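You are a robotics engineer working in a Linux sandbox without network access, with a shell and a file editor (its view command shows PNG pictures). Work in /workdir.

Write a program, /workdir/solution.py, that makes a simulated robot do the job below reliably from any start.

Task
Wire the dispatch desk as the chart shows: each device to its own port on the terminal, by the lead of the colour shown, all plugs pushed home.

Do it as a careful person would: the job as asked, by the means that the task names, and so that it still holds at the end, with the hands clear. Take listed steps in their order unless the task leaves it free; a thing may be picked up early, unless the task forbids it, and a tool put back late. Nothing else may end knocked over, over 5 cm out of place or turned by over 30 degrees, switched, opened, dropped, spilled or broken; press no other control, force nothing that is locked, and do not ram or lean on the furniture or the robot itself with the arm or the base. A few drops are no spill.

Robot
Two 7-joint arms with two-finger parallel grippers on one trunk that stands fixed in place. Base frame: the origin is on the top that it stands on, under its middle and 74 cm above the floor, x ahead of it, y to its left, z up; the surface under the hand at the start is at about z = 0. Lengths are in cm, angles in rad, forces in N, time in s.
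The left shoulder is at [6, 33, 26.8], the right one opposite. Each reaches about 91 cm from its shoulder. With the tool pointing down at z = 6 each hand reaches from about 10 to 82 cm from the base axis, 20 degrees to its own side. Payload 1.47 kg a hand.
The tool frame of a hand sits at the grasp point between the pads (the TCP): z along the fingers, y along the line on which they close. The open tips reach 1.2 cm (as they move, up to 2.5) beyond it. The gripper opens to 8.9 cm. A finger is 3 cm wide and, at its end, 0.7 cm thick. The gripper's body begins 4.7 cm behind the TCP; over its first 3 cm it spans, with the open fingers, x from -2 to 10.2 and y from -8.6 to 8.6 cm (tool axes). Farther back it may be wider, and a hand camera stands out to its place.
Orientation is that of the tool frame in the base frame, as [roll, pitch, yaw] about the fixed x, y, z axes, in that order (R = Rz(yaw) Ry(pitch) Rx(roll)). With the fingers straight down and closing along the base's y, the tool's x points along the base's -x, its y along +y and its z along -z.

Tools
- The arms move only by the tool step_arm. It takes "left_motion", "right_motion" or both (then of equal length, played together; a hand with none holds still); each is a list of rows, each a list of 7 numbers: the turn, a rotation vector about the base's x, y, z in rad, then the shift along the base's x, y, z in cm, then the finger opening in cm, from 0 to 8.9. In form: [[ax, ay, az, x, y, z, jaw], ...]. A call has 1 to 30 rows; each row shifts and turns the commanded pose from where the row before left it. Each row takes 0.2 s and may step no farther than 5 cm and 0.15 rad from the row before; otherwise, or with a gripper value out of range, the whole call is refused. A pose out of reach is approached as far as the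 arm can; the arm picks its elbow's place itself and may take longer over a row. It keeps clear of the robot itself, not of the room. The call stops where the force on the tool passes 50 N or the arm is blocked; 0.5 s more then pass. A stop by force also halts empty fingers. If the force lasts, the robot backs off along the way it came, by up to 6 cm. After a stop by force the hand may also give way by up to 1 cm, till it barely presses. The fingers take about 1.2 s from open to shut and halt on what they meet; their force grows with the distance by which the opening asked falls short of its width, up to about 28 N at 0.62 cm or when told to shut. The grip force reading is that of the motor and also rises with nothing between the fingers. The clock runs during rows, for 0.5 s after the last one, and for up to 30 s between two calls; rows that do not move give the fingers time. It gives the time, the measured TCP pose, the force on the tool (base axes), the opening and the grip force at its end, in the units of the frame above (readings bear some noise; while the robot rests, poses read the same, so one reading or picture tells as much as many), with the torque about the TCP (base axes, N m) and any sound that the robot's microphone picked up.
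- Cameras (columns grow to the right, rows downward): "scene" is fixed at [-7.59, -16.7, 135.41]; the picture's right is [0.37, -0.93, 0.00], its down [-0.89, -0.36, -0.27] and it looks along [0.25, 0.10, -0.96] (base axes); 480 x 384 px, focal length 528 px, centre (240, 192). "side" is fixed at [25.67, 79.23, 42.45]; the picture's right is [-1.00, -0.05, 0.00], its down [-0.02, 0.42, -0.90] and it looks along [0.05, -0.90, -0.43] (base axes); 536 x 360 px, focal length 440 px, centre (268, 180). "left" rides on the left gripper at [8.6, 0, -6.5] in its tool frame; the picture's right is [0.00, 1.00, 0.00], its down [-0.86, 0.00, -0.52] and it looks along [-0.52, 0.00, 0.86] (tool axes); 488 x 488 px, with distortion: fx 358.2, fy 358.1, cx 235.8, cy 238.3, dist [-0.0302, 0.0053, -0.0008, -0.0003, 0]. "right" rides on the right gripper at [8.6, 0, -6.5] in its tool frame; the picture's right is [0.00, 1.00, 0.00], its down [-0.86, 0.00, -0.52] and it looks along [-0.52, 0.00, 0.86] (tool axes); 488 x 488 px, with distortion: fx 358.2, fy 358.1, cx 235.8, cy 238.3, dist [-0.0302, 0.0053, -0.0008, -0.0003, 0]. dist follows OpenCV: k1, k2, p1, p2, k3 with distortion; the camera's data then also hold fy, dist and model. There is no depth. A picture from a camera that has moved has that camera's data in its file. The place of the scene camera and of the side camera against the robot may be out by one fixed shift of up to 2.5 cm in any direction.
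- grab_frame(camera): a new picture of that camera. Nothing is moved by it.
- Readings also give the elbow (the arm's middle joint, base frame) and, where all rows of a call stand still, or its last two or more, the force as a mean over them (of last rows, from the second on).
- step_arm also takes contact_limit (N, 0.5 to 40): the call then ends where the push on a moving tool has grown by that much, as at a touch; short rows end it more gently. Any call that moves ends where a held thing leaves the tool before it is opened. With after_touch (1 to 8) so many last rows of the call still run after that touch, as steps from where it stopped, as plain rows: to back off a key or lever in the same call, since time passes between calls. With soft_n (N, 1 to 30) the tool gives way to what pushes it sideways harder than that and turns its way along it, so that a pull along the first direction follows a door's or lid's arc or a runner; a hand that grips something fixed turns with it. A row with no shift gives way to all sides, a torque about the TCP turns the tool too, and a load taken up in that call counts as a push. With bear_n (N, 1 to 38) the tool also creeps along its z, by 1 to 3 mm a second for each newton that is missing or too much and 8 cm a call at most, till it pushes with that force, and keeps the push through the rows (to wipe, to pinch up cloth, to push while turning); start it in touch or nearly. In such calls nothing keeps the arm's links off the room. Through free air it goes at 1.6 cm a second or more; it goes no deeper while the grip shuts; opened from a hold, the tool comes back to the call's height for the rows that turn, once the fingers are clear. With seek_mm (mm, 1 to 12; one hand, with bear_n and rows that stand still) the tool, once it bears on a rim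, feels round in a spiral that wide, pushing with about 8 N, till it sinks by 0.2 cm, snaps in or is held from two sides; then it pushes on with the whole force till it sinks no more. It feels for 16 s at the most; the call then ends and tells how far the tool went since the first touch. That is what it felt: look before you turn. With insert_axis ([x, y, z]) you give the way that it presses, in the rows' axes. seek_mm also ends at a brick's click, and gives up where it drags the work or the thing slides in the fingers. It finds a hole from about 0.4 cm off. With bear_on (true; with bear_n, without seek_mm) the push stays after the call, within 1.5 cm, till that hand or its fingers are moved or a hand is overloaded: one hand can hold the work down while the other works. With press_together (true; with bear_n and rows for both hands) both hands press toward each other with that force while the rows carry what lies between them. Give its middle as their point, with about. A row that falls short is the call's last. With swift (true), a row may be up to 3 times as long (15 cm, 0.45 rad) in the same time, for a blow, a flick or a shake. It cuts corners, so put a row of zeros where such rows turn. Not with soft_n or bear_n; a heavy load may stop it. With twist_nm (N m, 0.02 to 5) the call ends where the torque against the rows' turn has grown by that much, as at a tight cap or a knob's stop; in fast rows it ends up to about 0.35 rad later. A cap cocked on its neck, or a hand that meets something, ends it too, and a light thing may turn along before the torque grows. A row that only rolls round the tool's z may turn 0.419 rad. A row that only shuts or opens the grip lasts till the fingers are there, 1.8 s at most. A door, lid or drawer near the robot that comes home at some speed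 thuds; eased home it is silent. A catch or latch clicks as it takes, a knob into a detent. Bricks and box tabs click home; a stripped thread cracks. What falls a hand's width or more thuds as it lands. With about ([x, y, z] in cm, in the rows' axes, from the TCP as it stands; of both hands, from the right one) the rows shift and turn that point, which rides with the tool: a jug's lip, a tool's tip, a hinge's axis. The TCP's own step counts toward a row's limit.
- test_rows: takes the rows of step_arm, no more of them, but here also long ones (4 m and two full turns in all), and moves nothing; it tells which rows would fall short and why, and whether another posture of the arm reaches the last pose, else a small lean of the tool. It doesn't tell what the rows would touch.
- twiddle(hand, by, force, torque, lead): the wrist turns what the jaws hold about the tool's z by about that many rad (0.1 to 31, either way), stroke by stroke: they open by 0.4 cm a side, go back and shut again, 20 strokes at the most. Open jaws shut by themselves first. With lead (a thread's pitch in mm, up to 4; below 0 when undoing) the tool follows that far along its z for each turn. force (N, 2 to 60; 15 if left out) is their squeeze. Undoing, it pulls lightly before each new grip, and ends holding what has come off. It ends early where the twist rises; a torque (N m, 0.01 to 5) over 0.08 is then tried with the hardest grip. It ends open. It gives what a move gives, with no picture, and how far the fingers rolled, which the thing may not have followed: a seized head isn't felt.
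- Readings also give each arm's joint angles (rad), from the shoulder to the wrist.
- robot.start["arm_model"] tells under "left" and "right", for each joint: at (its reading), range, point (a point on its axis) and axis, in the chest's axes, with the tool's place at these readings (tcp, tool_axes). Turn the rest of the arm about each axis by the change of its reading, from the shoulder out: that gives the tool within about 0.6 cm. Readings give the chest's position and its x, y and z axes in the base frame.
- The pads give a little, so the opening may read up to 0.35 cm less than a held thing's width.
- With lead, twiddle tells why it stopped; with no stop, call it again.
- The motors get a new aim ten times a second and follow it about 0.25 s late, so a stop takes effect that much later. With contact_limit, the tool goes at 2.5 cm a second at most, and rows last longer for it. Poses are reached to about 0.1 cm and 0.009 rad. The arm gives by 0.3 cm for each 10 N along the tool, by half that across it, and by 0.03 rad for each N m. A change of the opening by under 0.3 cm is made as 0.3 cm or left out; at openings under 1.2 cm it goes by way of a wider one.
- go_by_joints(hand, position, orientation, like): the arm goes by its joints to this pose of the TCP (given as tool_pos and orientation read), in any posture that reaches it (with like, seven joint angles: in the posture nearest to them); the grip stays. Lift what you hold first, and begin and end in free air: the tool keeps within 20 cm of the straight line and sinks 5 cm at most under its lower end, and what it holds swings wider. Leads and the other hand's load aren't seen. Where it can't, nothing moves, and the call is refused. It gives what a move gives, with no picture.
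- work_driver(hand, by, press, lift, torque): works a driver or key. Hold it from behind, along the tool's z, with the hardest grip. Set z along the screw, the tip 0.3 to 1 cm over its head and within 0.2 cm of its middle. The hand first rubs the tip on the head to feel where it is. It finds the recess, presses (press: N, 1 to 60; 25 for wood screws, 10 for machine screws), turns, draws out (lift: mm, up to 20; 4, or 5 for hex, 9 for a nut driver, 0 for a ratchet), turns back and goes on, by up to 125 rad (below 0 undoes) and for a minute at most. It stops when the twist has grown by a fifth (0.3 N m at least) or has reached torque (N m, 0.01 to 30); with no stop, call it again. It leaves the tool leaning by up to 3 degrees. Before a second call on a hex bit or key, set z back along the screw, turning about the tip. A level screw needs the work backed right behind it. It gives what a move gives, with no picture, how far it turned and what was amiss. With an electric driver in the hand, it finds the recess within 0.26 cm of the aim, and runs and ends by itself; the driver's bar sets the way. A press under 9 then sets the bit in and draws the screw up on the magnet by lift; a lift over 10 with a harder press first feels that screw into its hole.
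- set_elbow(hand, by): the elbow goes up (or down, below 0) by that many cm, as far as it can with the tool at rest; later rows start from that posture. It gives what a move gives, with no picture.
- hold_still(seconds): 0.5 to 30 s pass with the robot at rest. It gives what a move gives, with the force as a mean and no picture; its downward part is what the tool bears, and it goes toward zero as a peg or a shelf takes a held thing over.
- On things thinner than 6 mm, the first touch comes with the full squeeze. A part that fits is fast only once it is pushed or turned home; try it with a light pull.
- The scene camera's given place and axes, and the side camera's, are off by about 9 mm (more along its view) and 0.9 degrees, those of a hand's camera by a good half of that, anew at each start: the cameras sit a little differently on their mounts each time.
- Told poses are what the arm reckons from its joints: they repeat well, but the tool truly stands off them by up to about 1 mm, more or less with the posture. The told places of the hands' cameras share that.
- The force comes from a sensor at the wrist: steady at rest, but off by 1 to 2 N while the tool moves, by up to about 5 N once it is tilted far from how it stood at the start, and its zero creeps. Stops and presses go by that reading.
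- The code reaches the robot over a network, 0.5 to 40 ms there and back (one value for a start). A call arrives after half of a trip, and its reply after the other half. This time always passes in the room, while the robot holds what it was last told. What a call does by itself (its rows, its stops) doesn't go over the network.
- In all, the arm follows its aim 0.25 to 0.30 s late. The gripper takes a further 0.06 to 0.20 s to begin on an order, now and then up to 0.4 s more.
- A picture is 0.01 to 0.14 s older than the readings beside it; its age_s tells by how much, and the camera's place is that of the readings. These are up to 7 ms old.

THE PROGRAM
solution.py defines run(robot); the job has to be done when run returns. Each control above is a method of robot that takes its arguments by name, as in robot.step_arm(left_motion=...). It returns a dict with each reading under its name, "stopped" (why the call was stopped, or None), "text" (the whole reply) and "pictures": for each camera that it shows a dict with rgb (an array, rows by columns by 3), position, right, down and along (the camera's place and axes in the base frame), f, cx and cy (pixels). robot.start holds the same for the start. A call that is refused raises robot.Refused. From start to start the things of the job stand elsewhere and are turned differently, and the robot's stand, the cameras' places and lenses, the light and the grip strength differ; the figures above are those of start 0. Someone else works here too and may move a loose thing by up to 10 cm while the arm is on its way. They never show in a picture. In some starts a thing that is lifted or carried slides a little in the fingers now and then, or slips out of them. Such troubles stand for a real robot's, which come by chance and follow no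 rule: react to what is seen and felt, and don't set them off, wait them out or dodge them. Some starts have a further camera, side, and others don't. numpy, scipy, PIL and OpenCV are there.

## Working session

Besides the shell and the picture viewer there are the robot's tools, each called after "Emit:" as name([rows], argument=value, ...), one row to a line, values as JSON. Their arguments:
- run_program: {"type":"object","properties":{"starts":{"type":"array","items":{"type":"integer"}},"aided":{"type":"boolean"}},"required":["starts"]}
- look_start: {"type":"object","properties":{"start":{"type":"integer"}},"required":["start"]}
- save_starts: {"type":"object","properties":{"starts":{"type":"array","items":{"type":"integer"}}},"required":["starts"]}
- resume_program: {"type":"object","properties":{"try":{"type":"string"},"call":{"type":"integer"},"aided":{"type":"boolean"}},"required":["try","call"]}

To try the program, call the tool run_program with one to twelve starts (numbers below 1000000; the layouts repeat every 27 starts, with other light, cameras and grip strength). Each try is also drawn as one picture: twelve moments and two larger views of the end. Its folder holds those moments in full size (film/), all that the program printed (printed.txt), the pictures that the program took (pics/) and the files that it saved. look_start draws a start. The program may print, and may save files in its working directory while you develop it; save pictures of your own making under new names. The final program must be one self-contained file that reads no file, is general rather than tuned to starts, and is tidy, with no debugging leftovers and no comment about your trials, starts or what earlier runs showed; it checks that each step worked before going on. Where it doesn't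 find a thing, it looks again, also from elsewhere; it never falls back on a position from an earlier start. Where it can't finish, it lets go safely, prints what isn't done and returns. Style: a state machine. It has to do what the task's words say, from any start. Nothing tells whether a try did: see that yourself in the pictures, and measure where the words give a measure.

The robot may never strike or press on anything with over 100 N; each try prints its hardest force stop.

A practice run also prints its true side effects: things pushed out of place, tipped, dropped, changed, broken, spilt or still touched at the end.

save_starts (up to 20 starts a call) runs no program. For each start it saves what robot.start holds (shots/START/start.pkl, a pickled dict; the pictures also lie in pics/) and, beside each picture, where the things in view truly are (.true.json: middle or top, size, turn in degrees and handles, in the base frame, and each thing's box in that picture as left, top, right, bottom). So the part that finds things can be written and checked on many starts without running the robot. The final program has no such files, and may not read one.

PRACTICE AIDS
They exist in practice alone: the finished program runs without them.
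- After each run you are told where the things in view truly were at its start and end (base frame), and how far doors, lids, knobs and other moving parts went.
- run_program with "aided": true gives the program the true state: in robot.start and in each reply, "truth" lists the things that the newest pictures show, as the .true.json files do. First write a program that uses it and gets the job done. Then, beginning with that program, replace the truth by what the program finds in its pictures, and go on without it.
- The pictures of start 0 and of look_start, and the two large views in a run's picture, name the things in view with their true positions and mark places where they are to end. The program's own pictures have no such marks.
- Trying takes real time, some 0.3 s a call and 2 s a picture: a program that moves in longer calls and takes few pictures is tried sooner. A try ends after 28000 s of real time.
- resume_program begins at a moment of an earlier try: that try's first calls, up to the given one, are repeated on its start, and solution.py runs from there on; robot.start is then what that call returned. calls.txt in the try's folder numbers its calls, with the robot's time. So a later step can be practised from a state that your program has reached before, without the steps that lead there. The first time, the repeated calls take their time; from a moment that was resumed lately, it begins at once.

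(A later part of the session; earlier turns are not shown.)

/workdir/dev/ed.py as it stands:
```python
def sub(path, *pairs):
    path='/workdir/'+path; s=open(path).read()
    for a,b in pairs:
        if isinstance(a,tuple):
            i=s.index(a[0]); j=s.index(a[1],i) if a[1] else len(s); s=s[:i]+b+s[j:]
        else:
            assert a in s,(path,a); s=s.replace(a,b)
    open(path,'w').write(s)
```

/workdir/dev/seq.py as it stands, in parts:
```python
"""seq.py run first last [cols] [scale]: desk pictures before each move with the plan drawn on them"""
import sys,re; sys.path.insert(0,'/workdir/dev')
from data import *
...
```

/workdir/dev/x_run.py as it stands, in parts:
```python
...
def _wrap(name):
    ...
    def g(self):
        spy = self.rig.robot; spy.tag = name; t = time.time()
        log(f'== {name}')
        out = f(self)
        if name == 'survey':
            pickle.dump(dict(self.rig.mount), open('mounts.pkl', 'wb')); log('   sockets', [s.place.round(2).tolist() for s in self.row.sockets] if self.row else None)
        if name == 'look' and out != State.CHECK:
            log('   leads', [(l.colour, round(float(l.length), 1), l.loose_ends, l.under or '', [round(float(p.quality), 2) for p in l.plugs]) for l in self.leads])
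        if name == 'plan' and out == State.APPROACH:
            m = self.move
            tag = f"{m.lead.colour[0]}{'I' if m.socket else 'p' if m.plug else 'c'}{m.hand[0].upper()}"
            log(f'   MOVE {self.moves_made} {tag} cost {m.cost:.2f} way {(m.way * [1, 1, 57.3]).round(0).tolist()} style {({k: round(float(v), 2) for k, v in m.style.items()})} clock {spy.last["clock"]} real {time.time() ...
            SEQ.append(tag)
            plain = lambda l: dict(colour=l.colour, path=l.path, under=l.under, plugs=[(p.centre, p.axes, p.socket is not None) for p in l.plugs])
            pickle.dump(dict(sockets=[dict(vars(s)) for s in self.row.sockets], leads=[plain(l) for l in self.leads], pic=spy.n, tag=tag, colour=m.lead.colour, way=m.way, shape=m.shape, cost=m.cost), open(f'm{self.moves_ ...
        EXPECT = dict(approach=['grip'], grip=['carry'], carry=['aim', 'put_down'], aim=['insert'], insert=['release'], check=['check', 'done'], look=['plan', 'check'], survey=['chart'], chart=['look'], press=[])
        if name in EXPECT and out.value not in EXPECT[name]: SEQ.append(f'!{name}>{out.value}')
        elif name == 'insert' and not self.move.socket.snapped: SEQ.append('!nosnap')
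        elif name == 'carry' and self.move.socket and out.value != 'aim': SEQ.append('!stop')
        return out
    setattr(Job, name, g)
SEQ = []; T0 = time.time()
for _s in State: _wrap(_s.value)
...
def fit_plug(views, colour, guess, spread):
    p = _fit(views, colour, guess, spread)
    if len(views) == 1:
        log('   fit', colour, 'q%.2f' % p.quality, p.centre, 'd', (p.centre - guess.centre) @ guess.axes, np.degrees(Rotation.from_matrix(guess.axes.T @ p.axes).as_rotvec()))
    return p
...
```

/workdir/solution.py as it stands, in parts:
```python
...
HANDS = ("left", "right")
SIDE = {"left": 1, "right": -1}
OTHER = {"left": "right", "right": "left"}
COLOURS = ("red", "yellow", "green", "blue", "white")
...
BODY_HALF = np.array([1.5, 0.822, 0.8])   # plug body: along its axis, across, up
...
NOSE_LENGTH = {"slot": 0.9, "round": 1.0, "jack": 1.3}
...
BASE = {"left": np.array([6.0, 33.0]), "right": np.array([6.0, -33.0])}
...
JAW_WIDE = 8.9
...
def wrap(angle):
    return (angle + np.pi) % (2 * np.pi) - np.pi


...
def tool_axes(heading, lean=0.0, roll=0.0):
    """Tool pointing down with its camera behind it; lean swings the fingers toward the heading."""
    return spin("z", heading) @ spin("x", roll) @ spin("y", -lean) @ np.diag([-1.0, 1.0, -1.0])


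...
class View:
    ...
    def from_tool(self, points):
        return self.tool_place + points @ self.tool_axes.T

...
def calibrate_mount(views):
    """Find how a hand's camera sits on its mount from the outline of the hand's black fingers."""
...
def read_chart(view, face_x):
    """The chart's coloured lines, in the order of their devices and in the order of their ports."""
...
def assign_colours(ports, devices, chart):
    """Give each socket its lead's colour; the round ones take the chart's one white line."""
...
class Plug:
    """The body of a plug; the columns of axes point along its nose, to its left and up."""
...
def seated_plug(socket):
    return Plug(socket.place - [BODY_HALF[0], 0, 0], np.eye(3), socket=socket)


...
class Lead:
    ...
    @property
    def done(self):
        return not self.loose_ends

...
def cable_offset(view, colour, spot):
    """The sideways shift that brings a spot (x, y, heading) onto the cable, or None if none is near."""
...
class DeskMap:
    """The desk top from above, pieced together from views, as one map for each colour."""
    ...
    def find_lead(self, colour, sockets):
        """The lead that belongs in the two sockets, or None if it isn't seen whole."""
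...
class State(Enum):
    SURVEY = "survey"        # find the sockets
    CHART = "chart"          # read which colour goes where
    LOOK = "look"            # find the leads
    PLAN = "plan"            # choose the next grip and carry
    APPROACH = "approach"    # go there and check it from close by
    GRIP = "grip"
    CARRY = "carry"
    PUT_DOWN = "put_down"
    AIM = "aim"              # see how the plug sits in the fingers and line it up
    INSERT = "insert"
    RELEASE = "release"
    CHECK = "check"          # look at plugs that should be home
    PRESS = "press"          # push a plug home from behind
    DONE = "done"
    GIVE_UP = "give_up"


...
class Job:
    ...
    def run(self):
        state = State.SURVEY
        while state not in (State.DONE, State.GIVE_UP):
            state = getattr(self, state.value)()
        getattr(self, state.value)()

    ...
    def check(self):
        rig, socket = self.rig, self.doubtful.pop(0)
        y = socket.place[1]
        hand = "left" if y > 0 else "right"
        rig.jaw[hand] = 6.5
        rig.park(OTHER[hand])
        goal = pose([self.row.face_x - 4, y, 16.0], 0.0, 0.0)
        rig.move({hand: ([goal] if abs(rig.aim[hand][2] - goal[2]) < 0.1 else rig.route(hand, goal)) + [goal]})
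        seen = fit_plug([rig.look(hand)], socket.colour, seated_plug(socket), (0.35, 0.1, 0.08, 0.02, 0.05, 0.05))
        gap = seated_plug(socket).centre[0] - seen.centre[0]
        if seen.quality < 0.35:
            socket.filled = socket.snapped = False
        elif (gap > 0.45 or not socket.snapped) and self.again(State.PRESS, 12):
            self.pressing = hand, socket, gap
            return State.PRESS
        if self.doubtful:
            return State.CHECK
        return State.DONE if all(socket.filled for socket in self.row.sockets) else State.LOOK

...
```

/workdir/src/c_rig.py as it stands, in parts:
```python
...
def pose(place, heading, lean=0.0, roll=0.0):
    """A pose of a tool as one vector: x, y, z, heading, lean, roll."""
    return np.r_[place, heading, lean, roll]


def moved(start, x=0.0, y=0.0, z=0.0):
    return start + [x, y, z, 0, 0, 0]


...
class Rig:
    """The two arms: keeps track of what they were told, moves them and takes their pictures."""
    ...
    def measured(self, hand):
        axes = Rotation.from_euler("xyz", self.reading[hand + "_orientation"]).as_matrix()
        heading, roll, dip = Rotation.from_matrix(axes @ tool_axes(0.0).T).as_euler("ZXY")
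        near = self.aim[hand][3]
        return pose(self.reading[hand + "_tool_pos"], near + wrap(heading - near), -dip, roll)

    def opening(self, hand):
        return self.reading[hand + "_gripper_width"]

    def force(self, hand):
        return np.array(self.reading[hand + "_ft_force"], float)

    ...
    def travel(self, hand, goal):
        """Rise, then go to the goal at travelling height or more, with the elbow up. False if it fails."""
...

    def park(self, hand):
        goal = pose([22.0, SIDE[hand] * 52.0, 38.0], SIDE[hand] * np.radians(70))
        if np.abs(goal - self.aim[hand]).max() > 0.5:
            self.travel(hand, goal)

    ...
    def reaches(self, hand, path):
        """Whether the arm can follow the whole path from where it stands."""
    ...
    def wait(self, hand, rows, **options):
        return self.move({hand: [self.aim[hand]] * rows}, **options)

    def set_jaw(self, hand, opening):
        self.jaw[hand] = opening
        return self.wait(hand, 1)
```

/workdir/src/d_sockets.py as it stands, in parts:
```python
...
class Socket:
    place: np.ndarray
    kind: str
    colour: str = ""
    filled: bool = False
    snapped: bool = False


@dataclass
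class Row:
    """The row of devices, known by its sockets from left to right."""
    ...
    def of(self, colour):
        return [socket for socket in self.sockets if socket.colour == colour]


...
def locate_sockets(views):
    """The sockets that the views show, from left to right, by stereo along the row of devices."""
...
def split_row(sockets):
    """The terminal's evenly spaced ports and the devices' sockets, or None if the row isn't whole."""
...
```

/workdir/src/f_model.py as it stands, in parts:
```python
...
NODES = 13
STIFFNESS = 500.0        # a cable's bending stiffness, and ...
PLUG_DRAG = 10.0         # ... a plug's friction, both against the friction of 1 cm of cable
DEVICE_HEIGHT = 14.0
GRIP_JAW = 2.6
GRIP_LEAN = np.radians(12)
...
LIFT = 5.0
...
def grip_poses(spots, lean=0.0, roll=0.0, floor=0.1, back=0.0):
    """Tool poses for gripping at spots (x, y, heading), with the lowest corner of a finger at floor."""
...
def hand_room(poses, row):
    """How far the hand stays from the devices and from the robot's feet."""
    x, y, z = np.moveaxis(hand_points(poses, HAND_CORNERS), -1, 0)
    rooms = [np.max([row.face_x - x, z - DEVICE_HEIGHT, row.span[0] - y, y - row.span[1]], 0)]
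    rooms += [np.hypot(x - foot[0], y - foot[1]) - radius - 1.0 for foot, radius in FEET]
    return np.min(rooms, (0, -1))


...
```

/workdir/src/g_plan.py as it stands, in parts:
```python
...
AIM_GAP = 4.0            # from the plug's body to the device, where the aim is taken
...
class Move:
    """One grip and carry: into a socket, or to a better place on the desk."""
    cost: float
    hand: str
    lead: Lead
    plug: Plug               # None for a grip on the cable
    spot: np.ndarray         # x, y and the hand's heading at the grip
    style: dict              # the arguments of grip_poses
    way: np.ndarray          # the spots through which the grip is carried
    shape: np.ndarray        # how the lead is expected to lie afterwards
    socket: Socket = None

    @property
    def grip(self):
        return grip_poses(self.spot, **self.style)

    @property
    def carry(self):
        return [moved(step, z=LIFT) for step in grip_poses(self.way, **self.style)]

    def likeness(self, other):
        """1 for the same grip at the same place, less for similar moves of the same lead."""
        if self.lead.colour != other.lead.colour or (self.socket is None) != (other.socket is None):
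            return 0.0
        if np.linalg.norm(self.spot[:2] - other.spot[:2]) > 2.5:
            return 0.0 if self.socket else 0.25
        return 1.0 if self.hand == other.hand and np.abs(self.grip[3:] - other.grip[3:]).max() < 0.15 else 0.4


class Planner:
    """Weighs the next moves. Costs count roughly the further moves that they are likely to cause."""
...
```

```bash
cd /workdir && cat > /tmp/e1.py <<'EOF'
import sys; sys.path.insert(0,'/workdir/dev')
from ed import sub
sub('src/f_model.py',('STIFFNESS = 500.0 ','STIFFNESS = 2000.0'),('PLUG_DRAG = 10.0','PLUG_DRAG = 30.0'))
sub('src/c_rig.py',('''    def park(self, hand):''','''    def go(self, hand, goal, jaw):
        """Travel to a goal and come down on it from above, with the fingers at an opening. False if it fails."""
        self.jaw[hand] = jaw
        return self.travel(hand, goal) and not self.move({hand: [goal] * 2})

    def park(self, hand):'''))
sub('src/g_plan.py',('''    def likeness(self, other):''','''    @property
    def ending(self):
        return moved(self.carry[-1], x=AIM_GAP, z=-LIFT / 2) if self.socket else moved(self.carry[-1], z=-LIFT)

    def likeness(self, other):'''))
EOF
python3 /tmp/e1.py
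cat > src/h_job.py <<'EOF'


# ------------------------------------------------------------------------------ state machine

HOVER = 7.0              # height above a grip from which it is checked by eye
PLAN_LIMIT = 70
HARD_PUSH = 38.0


class State(Enum):
    SURVEY = "survey"        # find the sockets
    CHART = "chart"          # read which colour goes where
    LOOK = "look"            # find the leads
    PLAN = "plan"            # choose the next grip and carry, and go above it
    APPROACH = "approach"    # check the grip from close by
    GRIP = "grip"
    CARRY = "carry"
    PUT_DOWN = "put_down"
    AIM = "aim"              # see how the plug sits in the fingers and line it up
    INSERT = "insert"
    RELEASE = "release"
    CHECK = "check"          # look at plugs that should be home
    PRESS = "press"          # take a new grip on a plug that is partly in and push it home
    DONE = "done"
    GIVE_UP = "give_up"


def survey_pose(x, y):
    """A pose for looking at the devices' fronts; far out to the side it turns to keep the wrist at ease."""
    return pose([x, y, 15.0], np.sign(y) * np.radians(0.85) * max(0.0, abs(y) - BASE["left"][1]), np.radians(15))


def look_pose(hand, x, y, lean):
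    """A pose for looking down at the desk, turned so that the arm stays out of the picture."""
    bearing = np.arctan2(y - BASE[hand][1], x - BASE[hand][0])
    return pose([x, y, 27.0], SIDE[hand] * max(0.0, SIDE[hand] * bearing + np.radians(15)), np.radians(lean))


class Job:
    def __init__(self, robot):
        self.rig = Rig(robot)
        self.rounds = dict.fromkeys(State, 0)
        self.fronts = []         # views of the devices' fronts
        self.row = None
        self.leads = []
        self.move = None
        self.held = None         # the gripped plug, in the tool's frame
        self.setbacks = []
        self.doubtful = []       # filled sockets that wait for a check
        self.pressing = None

    def run(self):
        state = State.SURVEY
        while state not in (State.DONE, State.GIVE_UP):
            state = getattr(self, state.value)()
        getattr(self, state.value)()

    def again(self, state, limit):
        """Count one more round of a state; False once the limit is used up."""
        self.rounds[state] += 1
        return self.rounds[state] < limit

    def setback(self, weight=1.0):
        """Remember that the present move failed, so that others are preferred."""
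        self.setbacks.append((self.move, weight))

    def hands_in_turn(self):
        """The hands, first the one that stands nearer to the other's side."""
        return sorted(HANDS, key=lambda hand: SIDE[hand] * self.rig.aim[hand][1])

    # -- finding things

    def survey(self):
        rig, attempt = self.rig, self.rounds[State.SURVEY]
        rig.jaw = dict.fromkeys(HANDS, 6.5)
        views = {hand: [] for hand in HANDS}
        for y in np.linspace(54, 6, 5) + (0, 5, -4)[attempt]:
            goals = {hand: survey_pose(33.0 - attempt, y - 30 + 30 * SIDE[hand]) for hand in HANDS}
            for hand in HANDS:
                if not views[hand]:
                    rig.travel(hand, goals[hand])
            rig.move({hand: [goal] for hand, goal in goals.items()})
            for hand in HANDS:
                views[hand].append(rig.look(hand))
        for hand in HANDS:
            mount, quality = calibrate_mount(views[hand])
            if quality > 0.5:
                rig.mount[hand] = mount
                self.fronts += views[hand]
        self.row = Row(locate_sockets(self.fronts)) if self.fronts else None
        if self.row and split_row(self.row.sockets):
            return State.CHART
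        return State.SURVEY if self.again(State.SURVEY, 3) else State.GIVE_UP

    def chart(self):
        rig, (ports, devices) = self.rig, split_row(self.row.sockets)
        stands = ((0, 0, 30, 37), (4, 3, 30, 42), (2, -4, 33, 33), (7, 0, 27, 47))
        back, aside, height, lean = stands[self.rounds[State.CHART]]
        y = ports[len(ports) // 2].place[1] + aside
        hand = "left" if y > -5 else "right"
        rig.park(OTHER[hand])
        rig.go(hand, pose([self.row.face_x - back, y, height], 0.0, np.radians(lean)), JAW_WIDE)
        chart = read_chart(rig.look(hand), self.row.face_x)
        if chart and assign_colours(ports, devices, chart):
            return State.LOOK
        return State.CHART if self.again(State.CHART, len(stands)) else State.GIVE_UP

    def look(self):
        rig, stands = self.rig, ((14, 0, -20), (16, 6, -27), (11, -6, -14))
        back, aside, lean = stands[self.rounds[State.LOOK]]
        rig.jaw = dict.fromkeys(HANDS, JAW_WIDE)
        views = []
        for out in (13, 30, 47):
            goals = {hand: look_pose(hand, self.row.face_x - back, self.row.middle + aside + SIDE[hand] * out, lean)
                     for hand in HANDS}
            for hand in [] if views else self.hands_in_turn():
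                rig.travel(hand, goals[hand])
            rig.move({hand: [goal] for hand, goal in goals.items()})
            views += [rig.look(hand) for hand in HANDS]
        desk = DeskMap(views, self.row)
        found = [desk.find_lead(colour, self.row.of(colour)) for colour in COLOURS]
        self.leads = [lead for lead in found if lead]
        missing = [colour for colour, lead in zip(COLOURS, found)
                   if not lead and not all(socket.filled for socket in self.row.of(colour))]
        if missing and self.again(State.LOOK, len(stands)):
            return State.LOOK
        self.rounds[State.LOOK] = 0
        return State.PLAN

    def plan(self):
        moves = Planner(self.row, self.leads, self.setbacks).moves()
        if not moves or not self.again(State.PLAN, PLAN_LIMIT):
            return State.GIVE_UP
        rig, best = self.rig, moves[0]
        rig.park(OTHER[best.hand])
        if rig.travel(best.hand, best.grip):
            for self.move in moves:
                if (self.move.cost < best.cost + 1 and self.move.hand == best.hand
                        and np.allclose(self.move.grip, best.grip)
                        and rig.reaches(best.hand, [best.grip, *self.move.carry, self.move.ending])):
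                    return State.APPROACH
        self.move = best
        self.setback(1.5)
        return State.PLAN

    # -- taking and carrying

    def approach(self):
        rig, move = self.rig, self.move
        rig.jaw[move.hand] = GRIP_JAW
        if rig.move({move.hand: [moved(move.grip, z=HOVER)] * 2}):
            self.setback()
            return State.LOOK
        view = rig.look(move.hand)
        if move.plug:
            self.held = fit_plug([view], move.lead.colour, move.plug, (0.35, 0.35, 0.1, 0.02, 0.06, 0.08))
            shift = np.r_[(self.held.centre - move.plug.centre)[:2], wrap(self.held.heading - move.plug.heading)]
            there = self.held.quality > 0.45 and np.linalg.norm(shift[:2]) < 1.0
        else:
            shift = cable_offset(view, move.lead.colour, move.spot)
            there = shift is not None
        if not there:
            self.setback(0.4)
            return State.LOOK
        move.spot = move.spot + shift
        return State.GRIP

    def grip(self):
        rig, move, hand = self.rig, self.move, self.move.hand
        rig.move({hand: [moved(move.grip, z=2.5), move.grip]}, stride=0.5, contact_limit=4)
        short = rig.measured(hand)[2] - move.grip[2]
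        if short < (0.6 if move.plug else 0.2):
            if short > 0.15:
                rig.move({hand: [moved(rig.aim[hand], z=0.12)]})
            rig.set_jaw(hand, 0.0)
            rig.wait(hand, 2)
            if self.holding():
                if move.plug:
                    now = rig.measured(hand)
                    axes = tool_axes(*now[3:])
                    self.held = Plug((self.held.centre - now[:3]) @ axes, axes.T @ self.held.axes)
                return State.CARRY
        self.setback()
        return State.RELEASE

    def holding(self):
        width = self.rig.opening(self.move.hand)
        return 1.45 < width < (2.25 if self.move.style.get("roll") else 1.85) if self.move.plug else 0.12 < width < 0.6

    def carry(self):
        rig, move, hand = self.rig, self.move, self.move.hand
        path = [moved(move.grip, z=LIFT), *move.carry[1:]]
        stopped = rig.move({hand: path}, stride=0.5, contact_limit=6)
        if not self.holding():
            self.setback(0.2)
            return State.RELEASE
        if stopped:
            self.setback()
            pull = rig.force(hand)
            rig.move({hand: [moved(rig.aim[hand], *(1.5 * pull / max(np.linalg.norm(pull), 3.0)))]}, stride=0.5)
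            return State.PUT_DOWN
        self.rounds[State.AIM] = 0
        if move.socket:
            return State.AIM
        self.setback(0.3)
        return State.PUT_DOWN

    def put_down(self):
        rig, move, hand = self.rig, self.move, self.move.hand
        low = np.r_[rig.aim[hand][:2], move.grip[2] + 0.15, rig.aim[hand][3], move.grip[4:]]
        low = next((moved(low, x=-back) for back in range(9) if hand_room(moved(low, x=-back), self.row) > 0.4), low)
        rig.move({hand: [np.r_[low[:2], rig.aim[hand][2], low[3:]], low]}, stride=0.5, contact_limit=4)
        return State.RELEASE

    def release(self):
        rig, hand = self.rig, self.move.hand
        self.let_go(hand)
        if "pop" in rig.heard or all(socket.filled for socket in self.row.sockets):
            self.doubtful = [socket for socket in self.row.sockets if socket.filled]
        rig.heard = ""
        return State.CHECK if self.doubtful else State.LOOK

    def let_go(self, hand):
        self.rig.set_jaw(hand, GRIP_JAW - 0.2)
        self.rig.wait(hand, 1)
        self.rig.move({hand: [moved(self.rig.aim[hand], z=HOVER)]}, stride=1.2)

    # -- plugging in

    def plug_pose(self, gap):
        """The tool pose that holds the plug level and in line with its socket, its body gap from the device."""
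        lean = np.arctan2(self.held.axes[2, 0], -self.held.axes[0, 0])
        centre = self.move.socket.place - [BODY_HALF[0] + gap, 0, 0]
        return pose(centre - tool_axes(0.0, lean) @ self.held.centre, 0.0, lean)

    def plug_gap(self):
        """How far the held plug's body stands from the device."""
        return self.plug_pose(0.0)[0] - self.rig.measured(self.move.hand)[0]

    def push_hard(self, hand):
        """Push the gripped plug straight on, slowly, until the arm meets firm resistance."""
        self.rig.move({hand: [moved(self.rig.aim[hand], x=3.55)]}, stride=0.12, contact_limit=HARD_PUSH)

    def aim(self):
        rig, move, hand = self.rig, self.move, self.move.hand
        stopped = rig.move({hand: [self.plug_pose(AIM_GAP)] * 2}, stride=0.5, contact_limit=6)
        if not self.holding():
            return State.RELEASE
        view = rig.look(hand)
        centre = self.held.centre * [1, 0, 1]
        guess = Plug(view.from_tool(centre), view.tool_axes @ tool_axes(0.0, self.plug_pose(0.0)[4]).T)
        seen = fit_plug([view], move.lead.colour, guess, (0.3, 0.02, 0.25, 0.01, 0.08, 0.02))
        self.held = Plug((seen.centre - view.tool_place) @ view.tool_axes * [1, 0, 1], view.tool_axes.T @ seen.axes)
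        if stopped or seen.quality < 0.35 or not np.radians(4) < self.plug_pose(0.0)[4] < np.radians(28):
            self.setback(0.3)
            return State.PUT_DOWN
        return State.INSERT

    def insert(self):
        rig, socket, hand = self.rig, self.move.socket, self.move.hand
        nose, heard = NOSE_LENGTH[socket.kind], len(rig.heard)
        rig.move({hand: [self.plug_pose(AIM_GAP - 1.0), self.plug_pose(nose + 0.35)]}, stride=0.5, contact_limit=6)
        if self.plug_gap() < nose + 0.8:
            rig.wait(hand, 5, bear_n=25, seek_mm=5 + 2 * self.rounds[State.AIM], insert_axis=[1, 0, 0])
        if "snap" not in rig.heard[heard:] and self.holding() and self.plug_gap() < nose - 0.3:
            self.push_hard(hand)
        socket.snapped = "snap" in rig.heard[heard:]
        socket.filled = socket.snapped or (self.holding() and self.plug_gap() < nose - 0.4)
        if socket.filled:
            if not socket.snapped:
                self.doubtful.append(socket)
            return State.RELEASE
        if not self.holding():
            self.setback(0.3)
            return State.RELEASE
        rig.move({hand: [moved(rig.aim[hand], x=-2.0)]}, stride=0.5)
        if self.again(State.AIM, 3):
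            return State.AIM
        self.setback(0.5)
        return State.PUT_DOWN

    def check(self):
        rig, socket = self.rig, self.doubtful.pop(0)
        hand = "left" if socket.place[1] > 0 else "right"
        rig.park(OTHER[hand])
        for back, aside, lean in ((4.0, 0.0, 0), (6.0, -2.0 * SIDE[hand], 8)):
            goal = pose([self.row.face_x - back, socket.place[1] + aside, 16.0], 0.0, np.radians(lean))
            if abs(rig.aim[hand][2] - goal[2]) > 0.5 or rig.move({hand: [goal] * 2}):
                rig.go(hand, goal, 6.5)
            seen = fit_plug([rig.look(hand)], socket.colour, seated_plug(socket), (0.35, 0.1, 0.08, 0.02, 0.05, 0.05))
            if seen.quality > 0.6:
                break
        gap = seated_plug(socket).centre[0] - seen.centre[0]
        if seen.quality < 0.35:
            socket.filled = socket.snapped = False
        elif (gap > 0.4 or not socket.snapped) and socket.presses < 3:
            self.pressing = hand, socket, max(gap, 0.0)
            return State.PRESS
        else:
            socket.snapped = gap < 0.4
        if self.doubtful:
            return State.CHECK
        return State.DONE if all(socket.filled for socket in self.row.sockets) else State.LOOK

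    def press(self):
        rig, (hand, socket, gap) = self.rig, self.pressing
        spot = np.r_[seated_plug(socket).centre[:2] - [gap, 0], 0.0]
        goal = grip_poses(spot, GRIP_LEAN, floor=socket.place[2] - 1.3, back=(1.2, 3.3, 1.2)[socket.presses])
        socket.presses += 1
        rig.jaw[hand] = GRIP_JAW - 0.2
        rig.move({hand: [moved(goal, z=HOVER)] * 2})
        heard = len(rig.heard)
        if not rig.move({hand: [goal]}, stride=0.5, contact_limit=4):
            rig.set_jaw(hand, 0.0)
            rig.wait(hand, 2)
            self.push_hard(hand)
        self.let_go(hand)
        socket.snapped = "snap" in rig.heard[heard:]
        self.doubtful.insert(0, socket)
        return State.CHECK

    # -- ending

    def done(self):
        for hand in self.hands_in_turn():
            self.rig.park(hand)
        if not self.row or not all(socket.colour for socket in self.row.sockets):
            print("Not done: the sockets or the chart could not be made out, so nothing is wired.")
        elif all(socket.snapped for socket in self.row.sockets):
            print("All plugs are home.")
        else:
            print("Not done: no plug is home in the sockets for", ", ".join(
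                f"{socket.colour} at y = {socket.place[1]:.0f}" for socket in self.row.sockets if not socket.snapped))


def run(robot):
    Job(robot).run()
EOF
cat > /tmp/e2.py <<'EOF'
import sys; sys.path.insert(0,'/workdir/dev')
from ed import sub
sub('src/h_job.py',('''    DONE = "done"
    GIVE_UP = "give_up"
''','''    FINISH = "finish"        # clear the hands and tell what is done
'''),('State.GIVE_UP','State.FINISH'),('State.DONE if','State.FINISH if'),
('''        while state not in (State.DONE, State.FINISH):
            state = getattr(self, state.value)()
        getattr(self, state.value)()
''','''        while state:
            state = getattr(self, state.value)()
'''),('def done(self):','def finish(self):'))
sub('src/d_sockets.py',('''    snapped: bool = False
''','''    snapped: bool = False
    presses: int = 0
'''))
sub('dev/x_run.py',('self.moves_made','self.rounds[State.PLAN]'),("['check', 'done']","['check', 'finish', 'look']"),("look=['plan', 'check']","look=['plan'], plan=['approach']"),
("        out = f(self)\n","        out = f(self) if name != 'look' or time.time() - T0 < CAP else State.FINISH\n"),
("SEQ = []; T0","CAP = 3600; SEQ = []; T0"),("if name == 'look' and out != State.CHECK:","if name == 'look':"))
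EOF
python3 /tmp/e2.py; python3 dev/build.py dev/x_log.py dev/x_run.py; python3 -m pyflakes solution.py 2>&1 | head; timeout 500 python3 dev/t_plan.py 3 9 10 11
```

```text
python3.13: No module named pyflakes
3 wpR-2.1 rpR-0.3 gIL0.2 yIR1.2 ypR-0.3 bpR-0.4 bIL0.5 yIL-0.5 gIR0.2 rpL-0.5 bIL0.4 rIR-0.5 wpR-0.3 rIL-0.4 wIL-0.9 wIR-1.1 16s
9 ypR-1.6 wIL-1.3 rpL-0.8 rIR-0.4 bIL-0.8 rIL0.0 wIR-1.0 yIR-0.3 yIL-0.5 gIL-0.3 gIR-0.1 bIR0.1 11s
10 wIL-1.2 gIL-0.3 rcL-0.5 bIL-0.0 gIR-0.5 wIR-0.5 bIL-0.2 yIR-0.2 yIL-0.5 rIR-0.5 rIL-0.4 10s
11 wpR-1.8 bpR-1.1 wIL-1.0 gpR-0.9 gIL-0.0 wIR0.3 bpR-0.3 gcL-0.3 rIR0.2 gpR-0.5 rIL-0.4 gIR-0.4 bIL0.5 bIR-1.0 yIR0.5 yIL-0.5 16s
```

Emit:
run_program(starts=[30,36,38,13,14,15,16,17])

```text
start 30: the program ran to its end; ended at 1161 s after 732 calls; force stops 0; side effects: none; picture: runs/014_start30/film.png
truly, at the start (base frame, cm): blue lead middle [32.5, 3.3, 0.3]; blue plug middle [35.9, 26.5, 0.8], turned -8.0 degrees; blue plug middle [29.1, -19.9, 0.8], turned 172.0 degrees; green lead middle [15.1, -14.8, 0.3]; green plug middle [15.3, 3.0, 0.8], turned -1.0 degrees; green plug middle [14.8, -32.7, 0.8], turned 179.0 degrees; red lead middle [26.0, 27.8, 0.3]; red plug middle [26.9, 45.7, 0.8], turned -3.0 degrees; red plug middle [25.1, 9.9, 0.8], turned 177.0 degrees; white lead middle [20.3, -22.7, 0.3]; white plug middle [25.9, -4.0, 0.8], turned -18.0 degrees; white plug middle [14.0, -41.1, 0.8], turned 155.0 degrees; yellow lead middle [22.1, 28.5, 0.3]; yellow plug middle [23.0, 48.2, 0.8], turned -2.0 degrees; yellow plug middle [21.3, 8.9, 0.8], turned 178.0 degrees; wiring chart middle [62.8, -1.8, 13.3], turned -87.0 degrees
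truly, at the end (base frame, cm): blue lead middle [35.6, -2.7, 1.6]; blue plug middle [38.0, 9.1, 0.8], turned 6.0 degrees; blue plug middle [37.4, 1.6, 3.5], turned -90.0 degrees; green lead middle [28.1, 12.0, 1.8]; green plug middle [37.4, 17.0, 3.4], turned -90.0 degrees; green plug middle [37.4, 5.2, 3.5], turned -90.0 degrees; red lead middle [28.3, -10.7, 1.9]; red plug middle [37.4, -2.1, 3.4], turned -86.0 degrees; red plug middle [37.4, -18.9, 3.3], turned -92.0 degrees; white lead middle [28.9, -16.7, 1.6]; white plug middle [37.5, -5.6, 3.4], turned -90.0 degrees; white plug middle [37.5, -29.0, 3.4], turned -90.0 degrees; yellow lead middle [31.5, -24.2, 2.1]; yellow plug middle [37.6, -9.2, 3.4], turned -89.0 degrees; yellow plug middle [37.6, -39.4, 3.4], turned -92.0 degrees
Not done: no plug is home in the sockets for blue at y = 31
!plan>plan yIR rpL rpL gIL yIL rIR wpR rcR bpR !grip>release gIR bIR !approach>look rIL !nosnap rcR wIL rIL !plan>plan wpR wIR !insert>aim !aim>put_down wIR !aim>put_down wIR !aim>put_down wIL bIL !grip>release bpL bpR !grip>release bpL !grip>release bIR !look>look !plan>finish clock 1161 real 3471

start 36: the program ran to its end; ended at 729 s after 425 calls; force stops 0; side effects: none; picture: runs/014_start36/film.png
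truly, at the start (base frame, cm): blue lead middle [31.7, 20.9, 0.3]; blue plug middle [30.5, 44.3, 0.8], turned 3.0 degrees; blue plug middle [33.1, -2.6, 0.8], turned -177.0 degrees; green lead middle [11.8, -0.2, 0.3]; green plug middle [13.4, 17.7, 0.8], turned -5.0 degrees; green plug middle [10.2, -18.1, 0.8], turned 175.0 degrees; red lead middle [33.7, 37.3, 0.3]; red plug middle [33.7, 55.2, 0.8], turned 0.0 degrees; red plug middle [33.7, 19.3, 0.8], turned -179.0 degrees; white lead middle [30.6, -10.4, 0.3]; white plug middle [26.2, 8.6, 0.8], turned 13.0 degrees; white plug middle [34.9, -29.4, 0.8], turned -167.0 degrees; yellow lead middle [18.3, 46.7, 0.3]; yellow plug middle [18.7, 66.3, 0.8], turned -1.0 degrees; yellow plug middle [17.9, 27.0, 0.8], turned 179.0 degrees; wiring chart middle [62.8, 16.3, 13.3], turned -94.0 degrees
truly, at the end (base frame, cm): blue lead middle [27.5, 36.9, 1.8]; blue plug middle [37.4, 51.5, 3.4], turned -90.0 degrees; blue plug middle [37.4, 21.6, 3.5], turned -89.0 degrees; green lead middle [28.1, 32.1, 1.8]; green plug middle [37.4, 37.1, 3.4], turned -93.0 degrees; green plug middle [37.4, 25.2, 3.5], turned -90.0 degrees; red lead middle [28.9, 10.6, 1.8]; red plug middle [37.4, 18.0, 3.5], turned -90.0 degrees; red plug middle [37.4, 1.1, 3.4], turned -92.0 degrees; white lead middle [28.9, 3.2, 1.5]; white plug middle [37.4, 14.4, 3.4], turned -90.0 degrees; white plug middle [37.5, -9.0, 3.4], turned -90.0 degrees; yellow lead middle [31.4, -4.3, 2.8]; yellow plug middle [37.6, 10.8, 3.4], turned -90.0 degrees; yellow plug middle [37.6, -19.5, 3.4], turned -91.0 degrees
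All plugs are home.
ypR !grip>release wIL !insert>aim rpL ypL rIR bIL rIL wIR yIR yIL gIL gIR bIR clock 729 real 2279

start 38: the program ran to its end; ended at 1128 s after 646 calls; force stops 2, the hardest at 50 N; side effects: none; picture: runs/014_start38/film.png
truly, at the start (base frame, cm): blue lead middle [33.5, -14.2, 0.3]; blue plug middle [35.3, 9.2, 0.8], turned -4.0 degrees; blue plug middle [31.7, -37.5, 0.8], turned 176.0 degrees; green lead middle [24.1, -35.8, 0.3]; green plug middle [20.8, -18.2, 0.8], turned 11.0 degrees; green plug middle [27.3, -53.5, 0.8], turned -169.0 degrees; red lead middle [29.1, 24.3, 0.3]; red plug middle [31.6, 42.1, 0.8], turned -8.0 degrees; red plug middle [26.6, 6.5, 0.8], turned 172.0 degrees; white lead middle [15.7, -18.9, 0.3]; white plug middle [12.7, 0.3, 0.8], turned 9.0 degrees; white plug middle [18.7, -38.2, 0.8], turned -171.0 degrees; yellow lead middle [19.2, 26.8, 0.3]; yellow plug middle [23.8, 45.9, 0.8], turned -14.0 degrees; yellow plug middle [14.6, 7.7, 0.8], turned 166.0 degrees; wiring chart middle [62.5, -1.8, 13.3], turned -92.0 degrees
truly, at the end (base frame, cm): blue lead middle [27.4, 16.7, 1.6]; blue plug middle [37.4, 31.4, 3.4], turned -86.0 degrees; blue plug middle [37.4, 1.6, 3.4], turned -90.0 degrees; green lead middle [28.1, 11.8, 1.6]; green plug middle [37.4, 17.0, 3.4], turned -90.0 degrees; green plug middle [37.4, 5.2, 3.4], turned -89.0 degrees; red lead middle [28.7, -9.9, 1.5]; red plug middle [37.4, -2.0, 3.4], turned -90.0 degrees; red plug middle [37.4, -19.0, 3.4], turned -90.0 degrees; white lead middle [29.1, -16.0, 1.7]; white plug middle [37.5, -5.6, 3.4], turned -91.0 degrees; white plug middle [37.5, -28.9, 3.4], turned -91.0 degrees; yellow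 lead middle [31.3, -24.3, 2.6]; yellow plug middle [37.6, -9.2, 3.4], turned -89.0 degrees; yellow plug middle [37.6, -39.4, 3.4], turned -91.0 degrees
All plugs are home.
wcR bpR !grip>release gpR bpL !grip>release rIR wIR !nosnap wpR wIR !insert>aim !insert>aim !insert>put_down wIR rIL gIL wIL bcR gcR gIL yIR yIL bIL !grip>release bcR bIL bIR clock 1128 real 3421

start 13: the program ran to its end; ended at 935 s after 553 calls; force stops 1, the hardest at 50 N; side effects: none; picture: runs/014_start13/film.png
truly, at the start (base frame, cm): blue lead middle [32.2, 7.8, 0.3]; blue plug middle [31.4, 31.0, 0.8], turned 3.0 degrees; blue plug middle [33.8, -15.5, 0.8], turned -176.0 degrees; green lead middle [17.6, -27.3, 0.3]; green plug middle [21.1, -9.8, 0.8], turned -11.0 degrees; green plug middle [14.0, -44.9, 0.8], turned 169.0 degrees; red lead middle [26.1, 27.2, 0.4]; red plug middle [28.1, 44.9, 0.8], turned -7.0 degrees; red plug middle [24.5, 9.3, 0.8], turned 174.0 degrees; white lead middle [32.6, -16.7, 0.3]; white plug middle [31.7, 2.7, 0.8], turned 3.0 degrees; white plug middle [33.9, -36.2, 0.8], turned -177.0 degrees; yellow lead middle [27.8, 30.0, 0.4]; yellow plug middle [23.2, 48.9, 0.8], turned 7.0 degrees; yellow plug middle [34.7, 11.6, 0.8], turned -159.0 degrees; wiring chart middle [62.9, -1.6, 13.3], turned -92.0 degrees
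truly, at the end (base frame, cm): blue lead middle [27.7, 17.0, 1.3]; blue plug middle [37.4, 31.5, 3.4], turned -90.0 degrees; blue plug middle [37.4, 1.6, 3.4], turned -90.0 degrees; green lead middle [28.1, 11.9, 1.8]; green plug middle [37.4, 17.0, 3.4], turned -91.0 degrees; green plug middle [37.4, 5.2, 3.4], turned -90.0 degrees; red lead middle [28.8, -8.9, 1.9]; red plug middle [37.4, -2.0, 3.4], turned -91.0 degrees; red plug middle [37.4, -19.0, 3.4], turned -90.0 degrees; white lead middle [28.9, -16.9, 1.5]; white plug middle [37.5, -5.6, 3.4], turned -89.0 degrees; white plug middle [37.5, -29.0, 3.4], turned -90.0 degrees; yellow lead middle [31.5, -24.4, 2.8]; yellow plug middle [37.6, -9.2, 3.4], turned -90.0 degrees; yellow plug middle [37.6, -39.5, 3.4], turned -91.0 degrees
All plugs are home.
wIL bIL bpR wIR !insert>aim gpR !grip>release ypL bIR rIR ypL ycR rIL gIL gIR ycR yIR !grip>release ycL yIR yIL clock 935 real 3011

start 14: the program ran to its end; ended at 683 s after 419 calls; force stops 0; side effects: none; picture: runs/014_start14/film.png
truly, at the start (base frame, cm): blue lead middle [33.4, -11.0, 0.3]; blue plug middle [30.7, 12.3, 0.8], turned 7.0 degrees; blue plug middle [36.1, -34.3, 0.8], turned -173.0 degrees; green lead middle [15.8, -24.1, 0.3]; green plug middle [10.9, -6.8, 0.8], turned 16.0 degrees; green plug middle [20.7, -41.4, 0.8], turned -164.0 degrees; red lead middle [29.8, 18.3, 0.3]; red plug middle [25.4, 35.7, 0.8], turned 14.0 degrees; red plug middle [34.1, 0.9, 0.8], turned -166.0 degrees; white lead middle [22.1, -15.2, 0.3]; white plug middle [15.5, 3.1, 0.8], turned 20.0 degrees; white plug middle [28.6, -33.5, 0.8], turned -160.0 degrees; yellow lead middle [18.5, 16.8, 0.3]; yellow plug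 middle [15.6, 36.2, 0.8], turned 9.0 degrees; yellow plug middle [21.5, -2.6, 0.8], turned -171.0 degrees; wiring chart middle [64.5, -3.6, 13.3], turned -89.0 degrees
truly, at the end (base frame, cm): blue lead middle [27.6, 16.9, 1.4]; blue plug middle [37.4, 31.5, 3.4], turned -89.0 degrees; blue plug middle [37.4, 1.7, 3.4], turned -91.0 degrees; green lead middle [28.1, 12.0, 1.8]; green plug middle [37.4, 17.0, 3.4], turned -90.0 degrees; green plug middle [37.4, 5.2, 3.5], turned -90.0 degrees; red lead middle [28.7, -11.1, 2.3]; red plug middle [37.3, -2.0, 3.4], turned -90.0 degrees; red plug middle [37.4, -19.0, 3.4], turned -90.0 degrees; white lead middle [30.0, -17.5, 2.4]; white plug middle [37.4, -5.6, 3.4], turned -90.0 degrees; white plug middle [37.5, -29.0, 3.4], turned -90.0 degrees; yellow lead middle [31.2, -24.1, 2.8]; yellow plug middle [37.6, -9.2, 3.4], turned -90.0 degrees; yellow plug middle [37.6, -39.4, 3.4], turned -91.0 degrees
All plugs are home.
bIL rcR rIR wIR yIR bIR rcR rcR rIL wIL gIL gIR yIL clock 683 real 2176

start 15: the program ran to its end; ended at 1025 s after 621 calls; force stops 0; side effects: none; picture: runs/014_start15/film.png
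truly, at the start (base frame, cm): blue lead middle [31.1, -5.8, 0.3]; blue plug middle [30.7, 17.7, 0.8], turned 1.0 degrees; blue plug middle [31.5, -29.2, 0.8], turned -179.0 degrees; green lead middle [16.5, -25.0, 0.4]; green plug middle [11.5, -7.8, 0.8], turned 16.0 degrees; green plug middle [21.3, -42.3, 0.8], turned -166.0 degrees; red lead middle [16.7, 7.1, 0.3]; red plug middle [16.5, 25.0, 0.8], turned 1.0 degrees; red plug middle [17.0, -10.9, 0.8], turned -179.0 degrees; white lead middle [21.2, -25.7, 0.3]; white plug middle [26.8, -7.0, 0.8], turned -17.0 degrees; white plug middle [15.7, -44.3, 0.8], turned 163.0 degrees; yellow lead middle [30.1, 24.1, 0.3]; yellow plug middle [26.9, 43.5, 0.8], turned 9.0 degrees; yellow plug middle [33.4, 4.7, 0.8], turned -171.0 degrees; wiring chart middle [62.9, -5.9, 13.3], turned -88.0 degrees
truly, at the end (base frame, cm): blue lead middle [27.6, 11.9, 1.4]; blue plug middle [37.4, 26.5, 3.4], turned -89.0 degrees; blue plug middle [37.4, -3.4, 3.4], turned -91.0 degrees; green lead middle [28.4, 7.6, 2.0]; green plug middle [37.4, 12.1, 3.4], turned -94.0 degrees; green plug middle [37.4, 0.2, 3.4], turned -90.0 degrees; red lead middle [28.6, -14.7, 1.8]; red plug middle [37.4, -7.0, 3.4], turned -91.0 degrees; red plug middle [37.4, -24.0, 3.4], turned -90.0 degrees; white lead middle [28.9, -21.5, 1.6]; white plug middle [37.4, -10.6, 3.4], turned -89.0 degrees; white plug middle [37.5, -34.0, 3.4], turned -91.0 degrees; yellow lead middle [31.4, -29.3, 2.7]; yellow plug middle [37.6, -14.2, 3.4], turned -90.0 degrees; yellow plug middle [37.7, -44.5, 3.4], turned -91.0 degrees
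All plugs are home.
wpR ypR !carry>release ypL bIL rIR wpR wcR wcR wIR rpR bIR wIL gIL gcR rIL gcR ypL ypL gIR yIR yIL clock 1025 real 2882

start 16: the program ran to its end; ended at 1163 s after 740 calls; force stops 1, the hardest at 50 N; side effects: none; picture: runs/014_start16/film.png
truly, at the start (base frame, cm): blue lead middle [32.8, -2.7, 0.3]; blue plug middle [35.9, 20.6, 0.8], turned -8.0 degrees; blue plug middle [29.7, -25.9, 0.8], turned 172.0 degrees; green lead middle [16.0, -15.6, 0.3]; green plug middle [10.2, 1.4, 0.8], turned 19.0 degrees; green plug middle [21.7, -32.6, 0.8], turned -161.0 degrees; red lead middle [36.0, 26.4, 0.5]; red plug middle [41.6, 43.4, 0.8], turned -14.0 degrees; red plug middle [32.8, 8.5, 1.0], turned 167.0 degrees; white lead middle [35.8, -20.7, 0.3]; white plug middle [36.1, -1.3, 0.8], turned -1.0 degrees; white plug middle [35.6, -40.2, 0.8], turned 179.0 degrees; yellow lead middle [29.2, 13.3, 0.3]; yellow plug middle [35.1, 32.0, 0.8], turned -18.0 degrees; yellow plug middle [23.2, -5.4, 0.8], turned 162.0 degrees; wiring chart middle [62.8, -1.2, 13.3], turned -87.0 degrees
truly, at the end (base frame, cm): blue lead middle [27.5, 16.7, 1.6]; blue plug middle [37.4, 31.5, 3.4], turned -89.0 degrees; blue plug middle [37.4, 1.6, 3.5], turned -90.0 degrees; green lead middle [28.1, 12.0, 1.6]; green plug middle [37.4, 17.1, 3.4], turned -92.0 degrees; green plug middle [37.4, 5.2, 3.4], turned -89.0 degrees; red lead middle [29.2, -8.7, 2.2]; red plug middle [37.4, -2.0, 3.4], turned -90.0 degrees; red plug middle [37.4, -19.1, 3.4], turned -88.0 degrees; white lead middle [30.6, -15.4, 2.5]; white plug middle [37.4, -5.7, 3.4], turned -88.0 degrees; white plug middle [37.4, -28.9, 3.4], turned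 -93.0 degrees; yellow lead middle [32.0, -23.4, 2.1]; yellow plug middle [37.6, -9.2, 3.4], turned -89.0 degrees; yellow plug middle [37.6, -39.4, 3.4], turned -92.0 degrees
All plugs are home.
gpR rpR wpR !grip>release bpR !grip>release wpL wcR yIR wIR gIL ypR gIR rIR rIL yIL wIL bpL !grip>release bIR !stop bIL !carry>release bIL !stop bcR bIL bcR !grip>release bIR !grip>release bIL !stop bcR bIR clock 1163 real 3475

start 17: the program ran to its end; ended at 1220 s after 748 calls; force stops 1, the hardest at 50 N; side effects: none; picture: runs/014_start17/film.png
truly, at the start (base frame, cm): blue lead middle [30.4, -6.0, 0.3]; blue plug middle [32.1, 17.4, 0.8], turned -4.0 degrees; blue plug middle [28.6, -29.3, 0.8], turned 176.0 degrees; green lead middle [31.8, -36.9, 0.3]; green plug middle [34.1, -19.1, 0.8], turned -7.0 degrees; green plug middle [29.5, -54.7, 0.8], turned 173.0 degrees; red lead middle [31.7, 16.0, 0.5]; red plug middle [32.6, 33.9, 0.8], turned 1.0 degrees; red plug middle [33.5, -1.9, 0.8], turned -179.0 degrees; white lead middle [20.9, -18.0, 0.3]; white plug middle [27.0, 0.5, 0.8], turned -18.0 degrees; white plug middle [14.9, -36.5, 0.8], turned 162.0 degrees; yellow lead middle [19.9, 13.2, 0.3]; yellow plug middle [22.0, 32.7, 0.8], turned -6.0 degrees; yellow plug middle [17.9, -6.4, 0.8], turned 174.0 degrees; wiring chart middle [62.8, -3.0, 13.3], turned -90.0 degrees
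truly, at the end (base frame, cm): blue lead middle [28.1, 16.6, 1.5]; blue plug middle [37.4, 31.5, 3.4], turned -89.0 degrees; blue plug middle [37.4, 1.6, 3.3], turned -90.0 degrees; green lead middle [29.0, 10.6, 1.4]; green plug middle [37.4, 17.0, 3.4], turned -90.0 degrees; green plug middle [36.7, -2.1, 0.8], turned -128.0 degrees; red lead middle [28.5, -9.9, 2.1]; red plug middle [37.4, -1.9, 3.5], turned -91.0 degrees; red plug middle [37.4, -19.0, 3.4], turned -89.0 degrees; white lead middle [28.9, -16.8, 1.6]; white plug middle [37.4, -5.6, 3.4], turned -90.0 degrees; white plug middle [37.4, -29.0, 3.4], turned -91.0 degrees; yellow lead middle [31.3, -24.2, 2.6]; yellow plug middle [37.6, -9.2, 3.4], turned -89.0 degrees; yellow plug middle [37.6, -39.4, 3.4], turned -92.0 degrees
Not done: no plug is home in the sockets for green at y = 5
wcR rpR gpR bIL wIR bIR gIL !aim>put_down gIL !nosnap gIR !nosnap gIL !insert>aim !nosnap wIL gcL gIL yIR rcL yIL rIR rcR rIL gcR gpL !approach>look gIL !approach>look gIR !approach>look gIL !approach>look gIR !approach>look gIL !approach>look gpR !approach>look gIR !approach>look !look>finish clock 1220 real 3613
```

```bash
cd /workdir && python3 dev/seq.py 014_start30 1 28 4 0.28
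```

```text
(no output)
```

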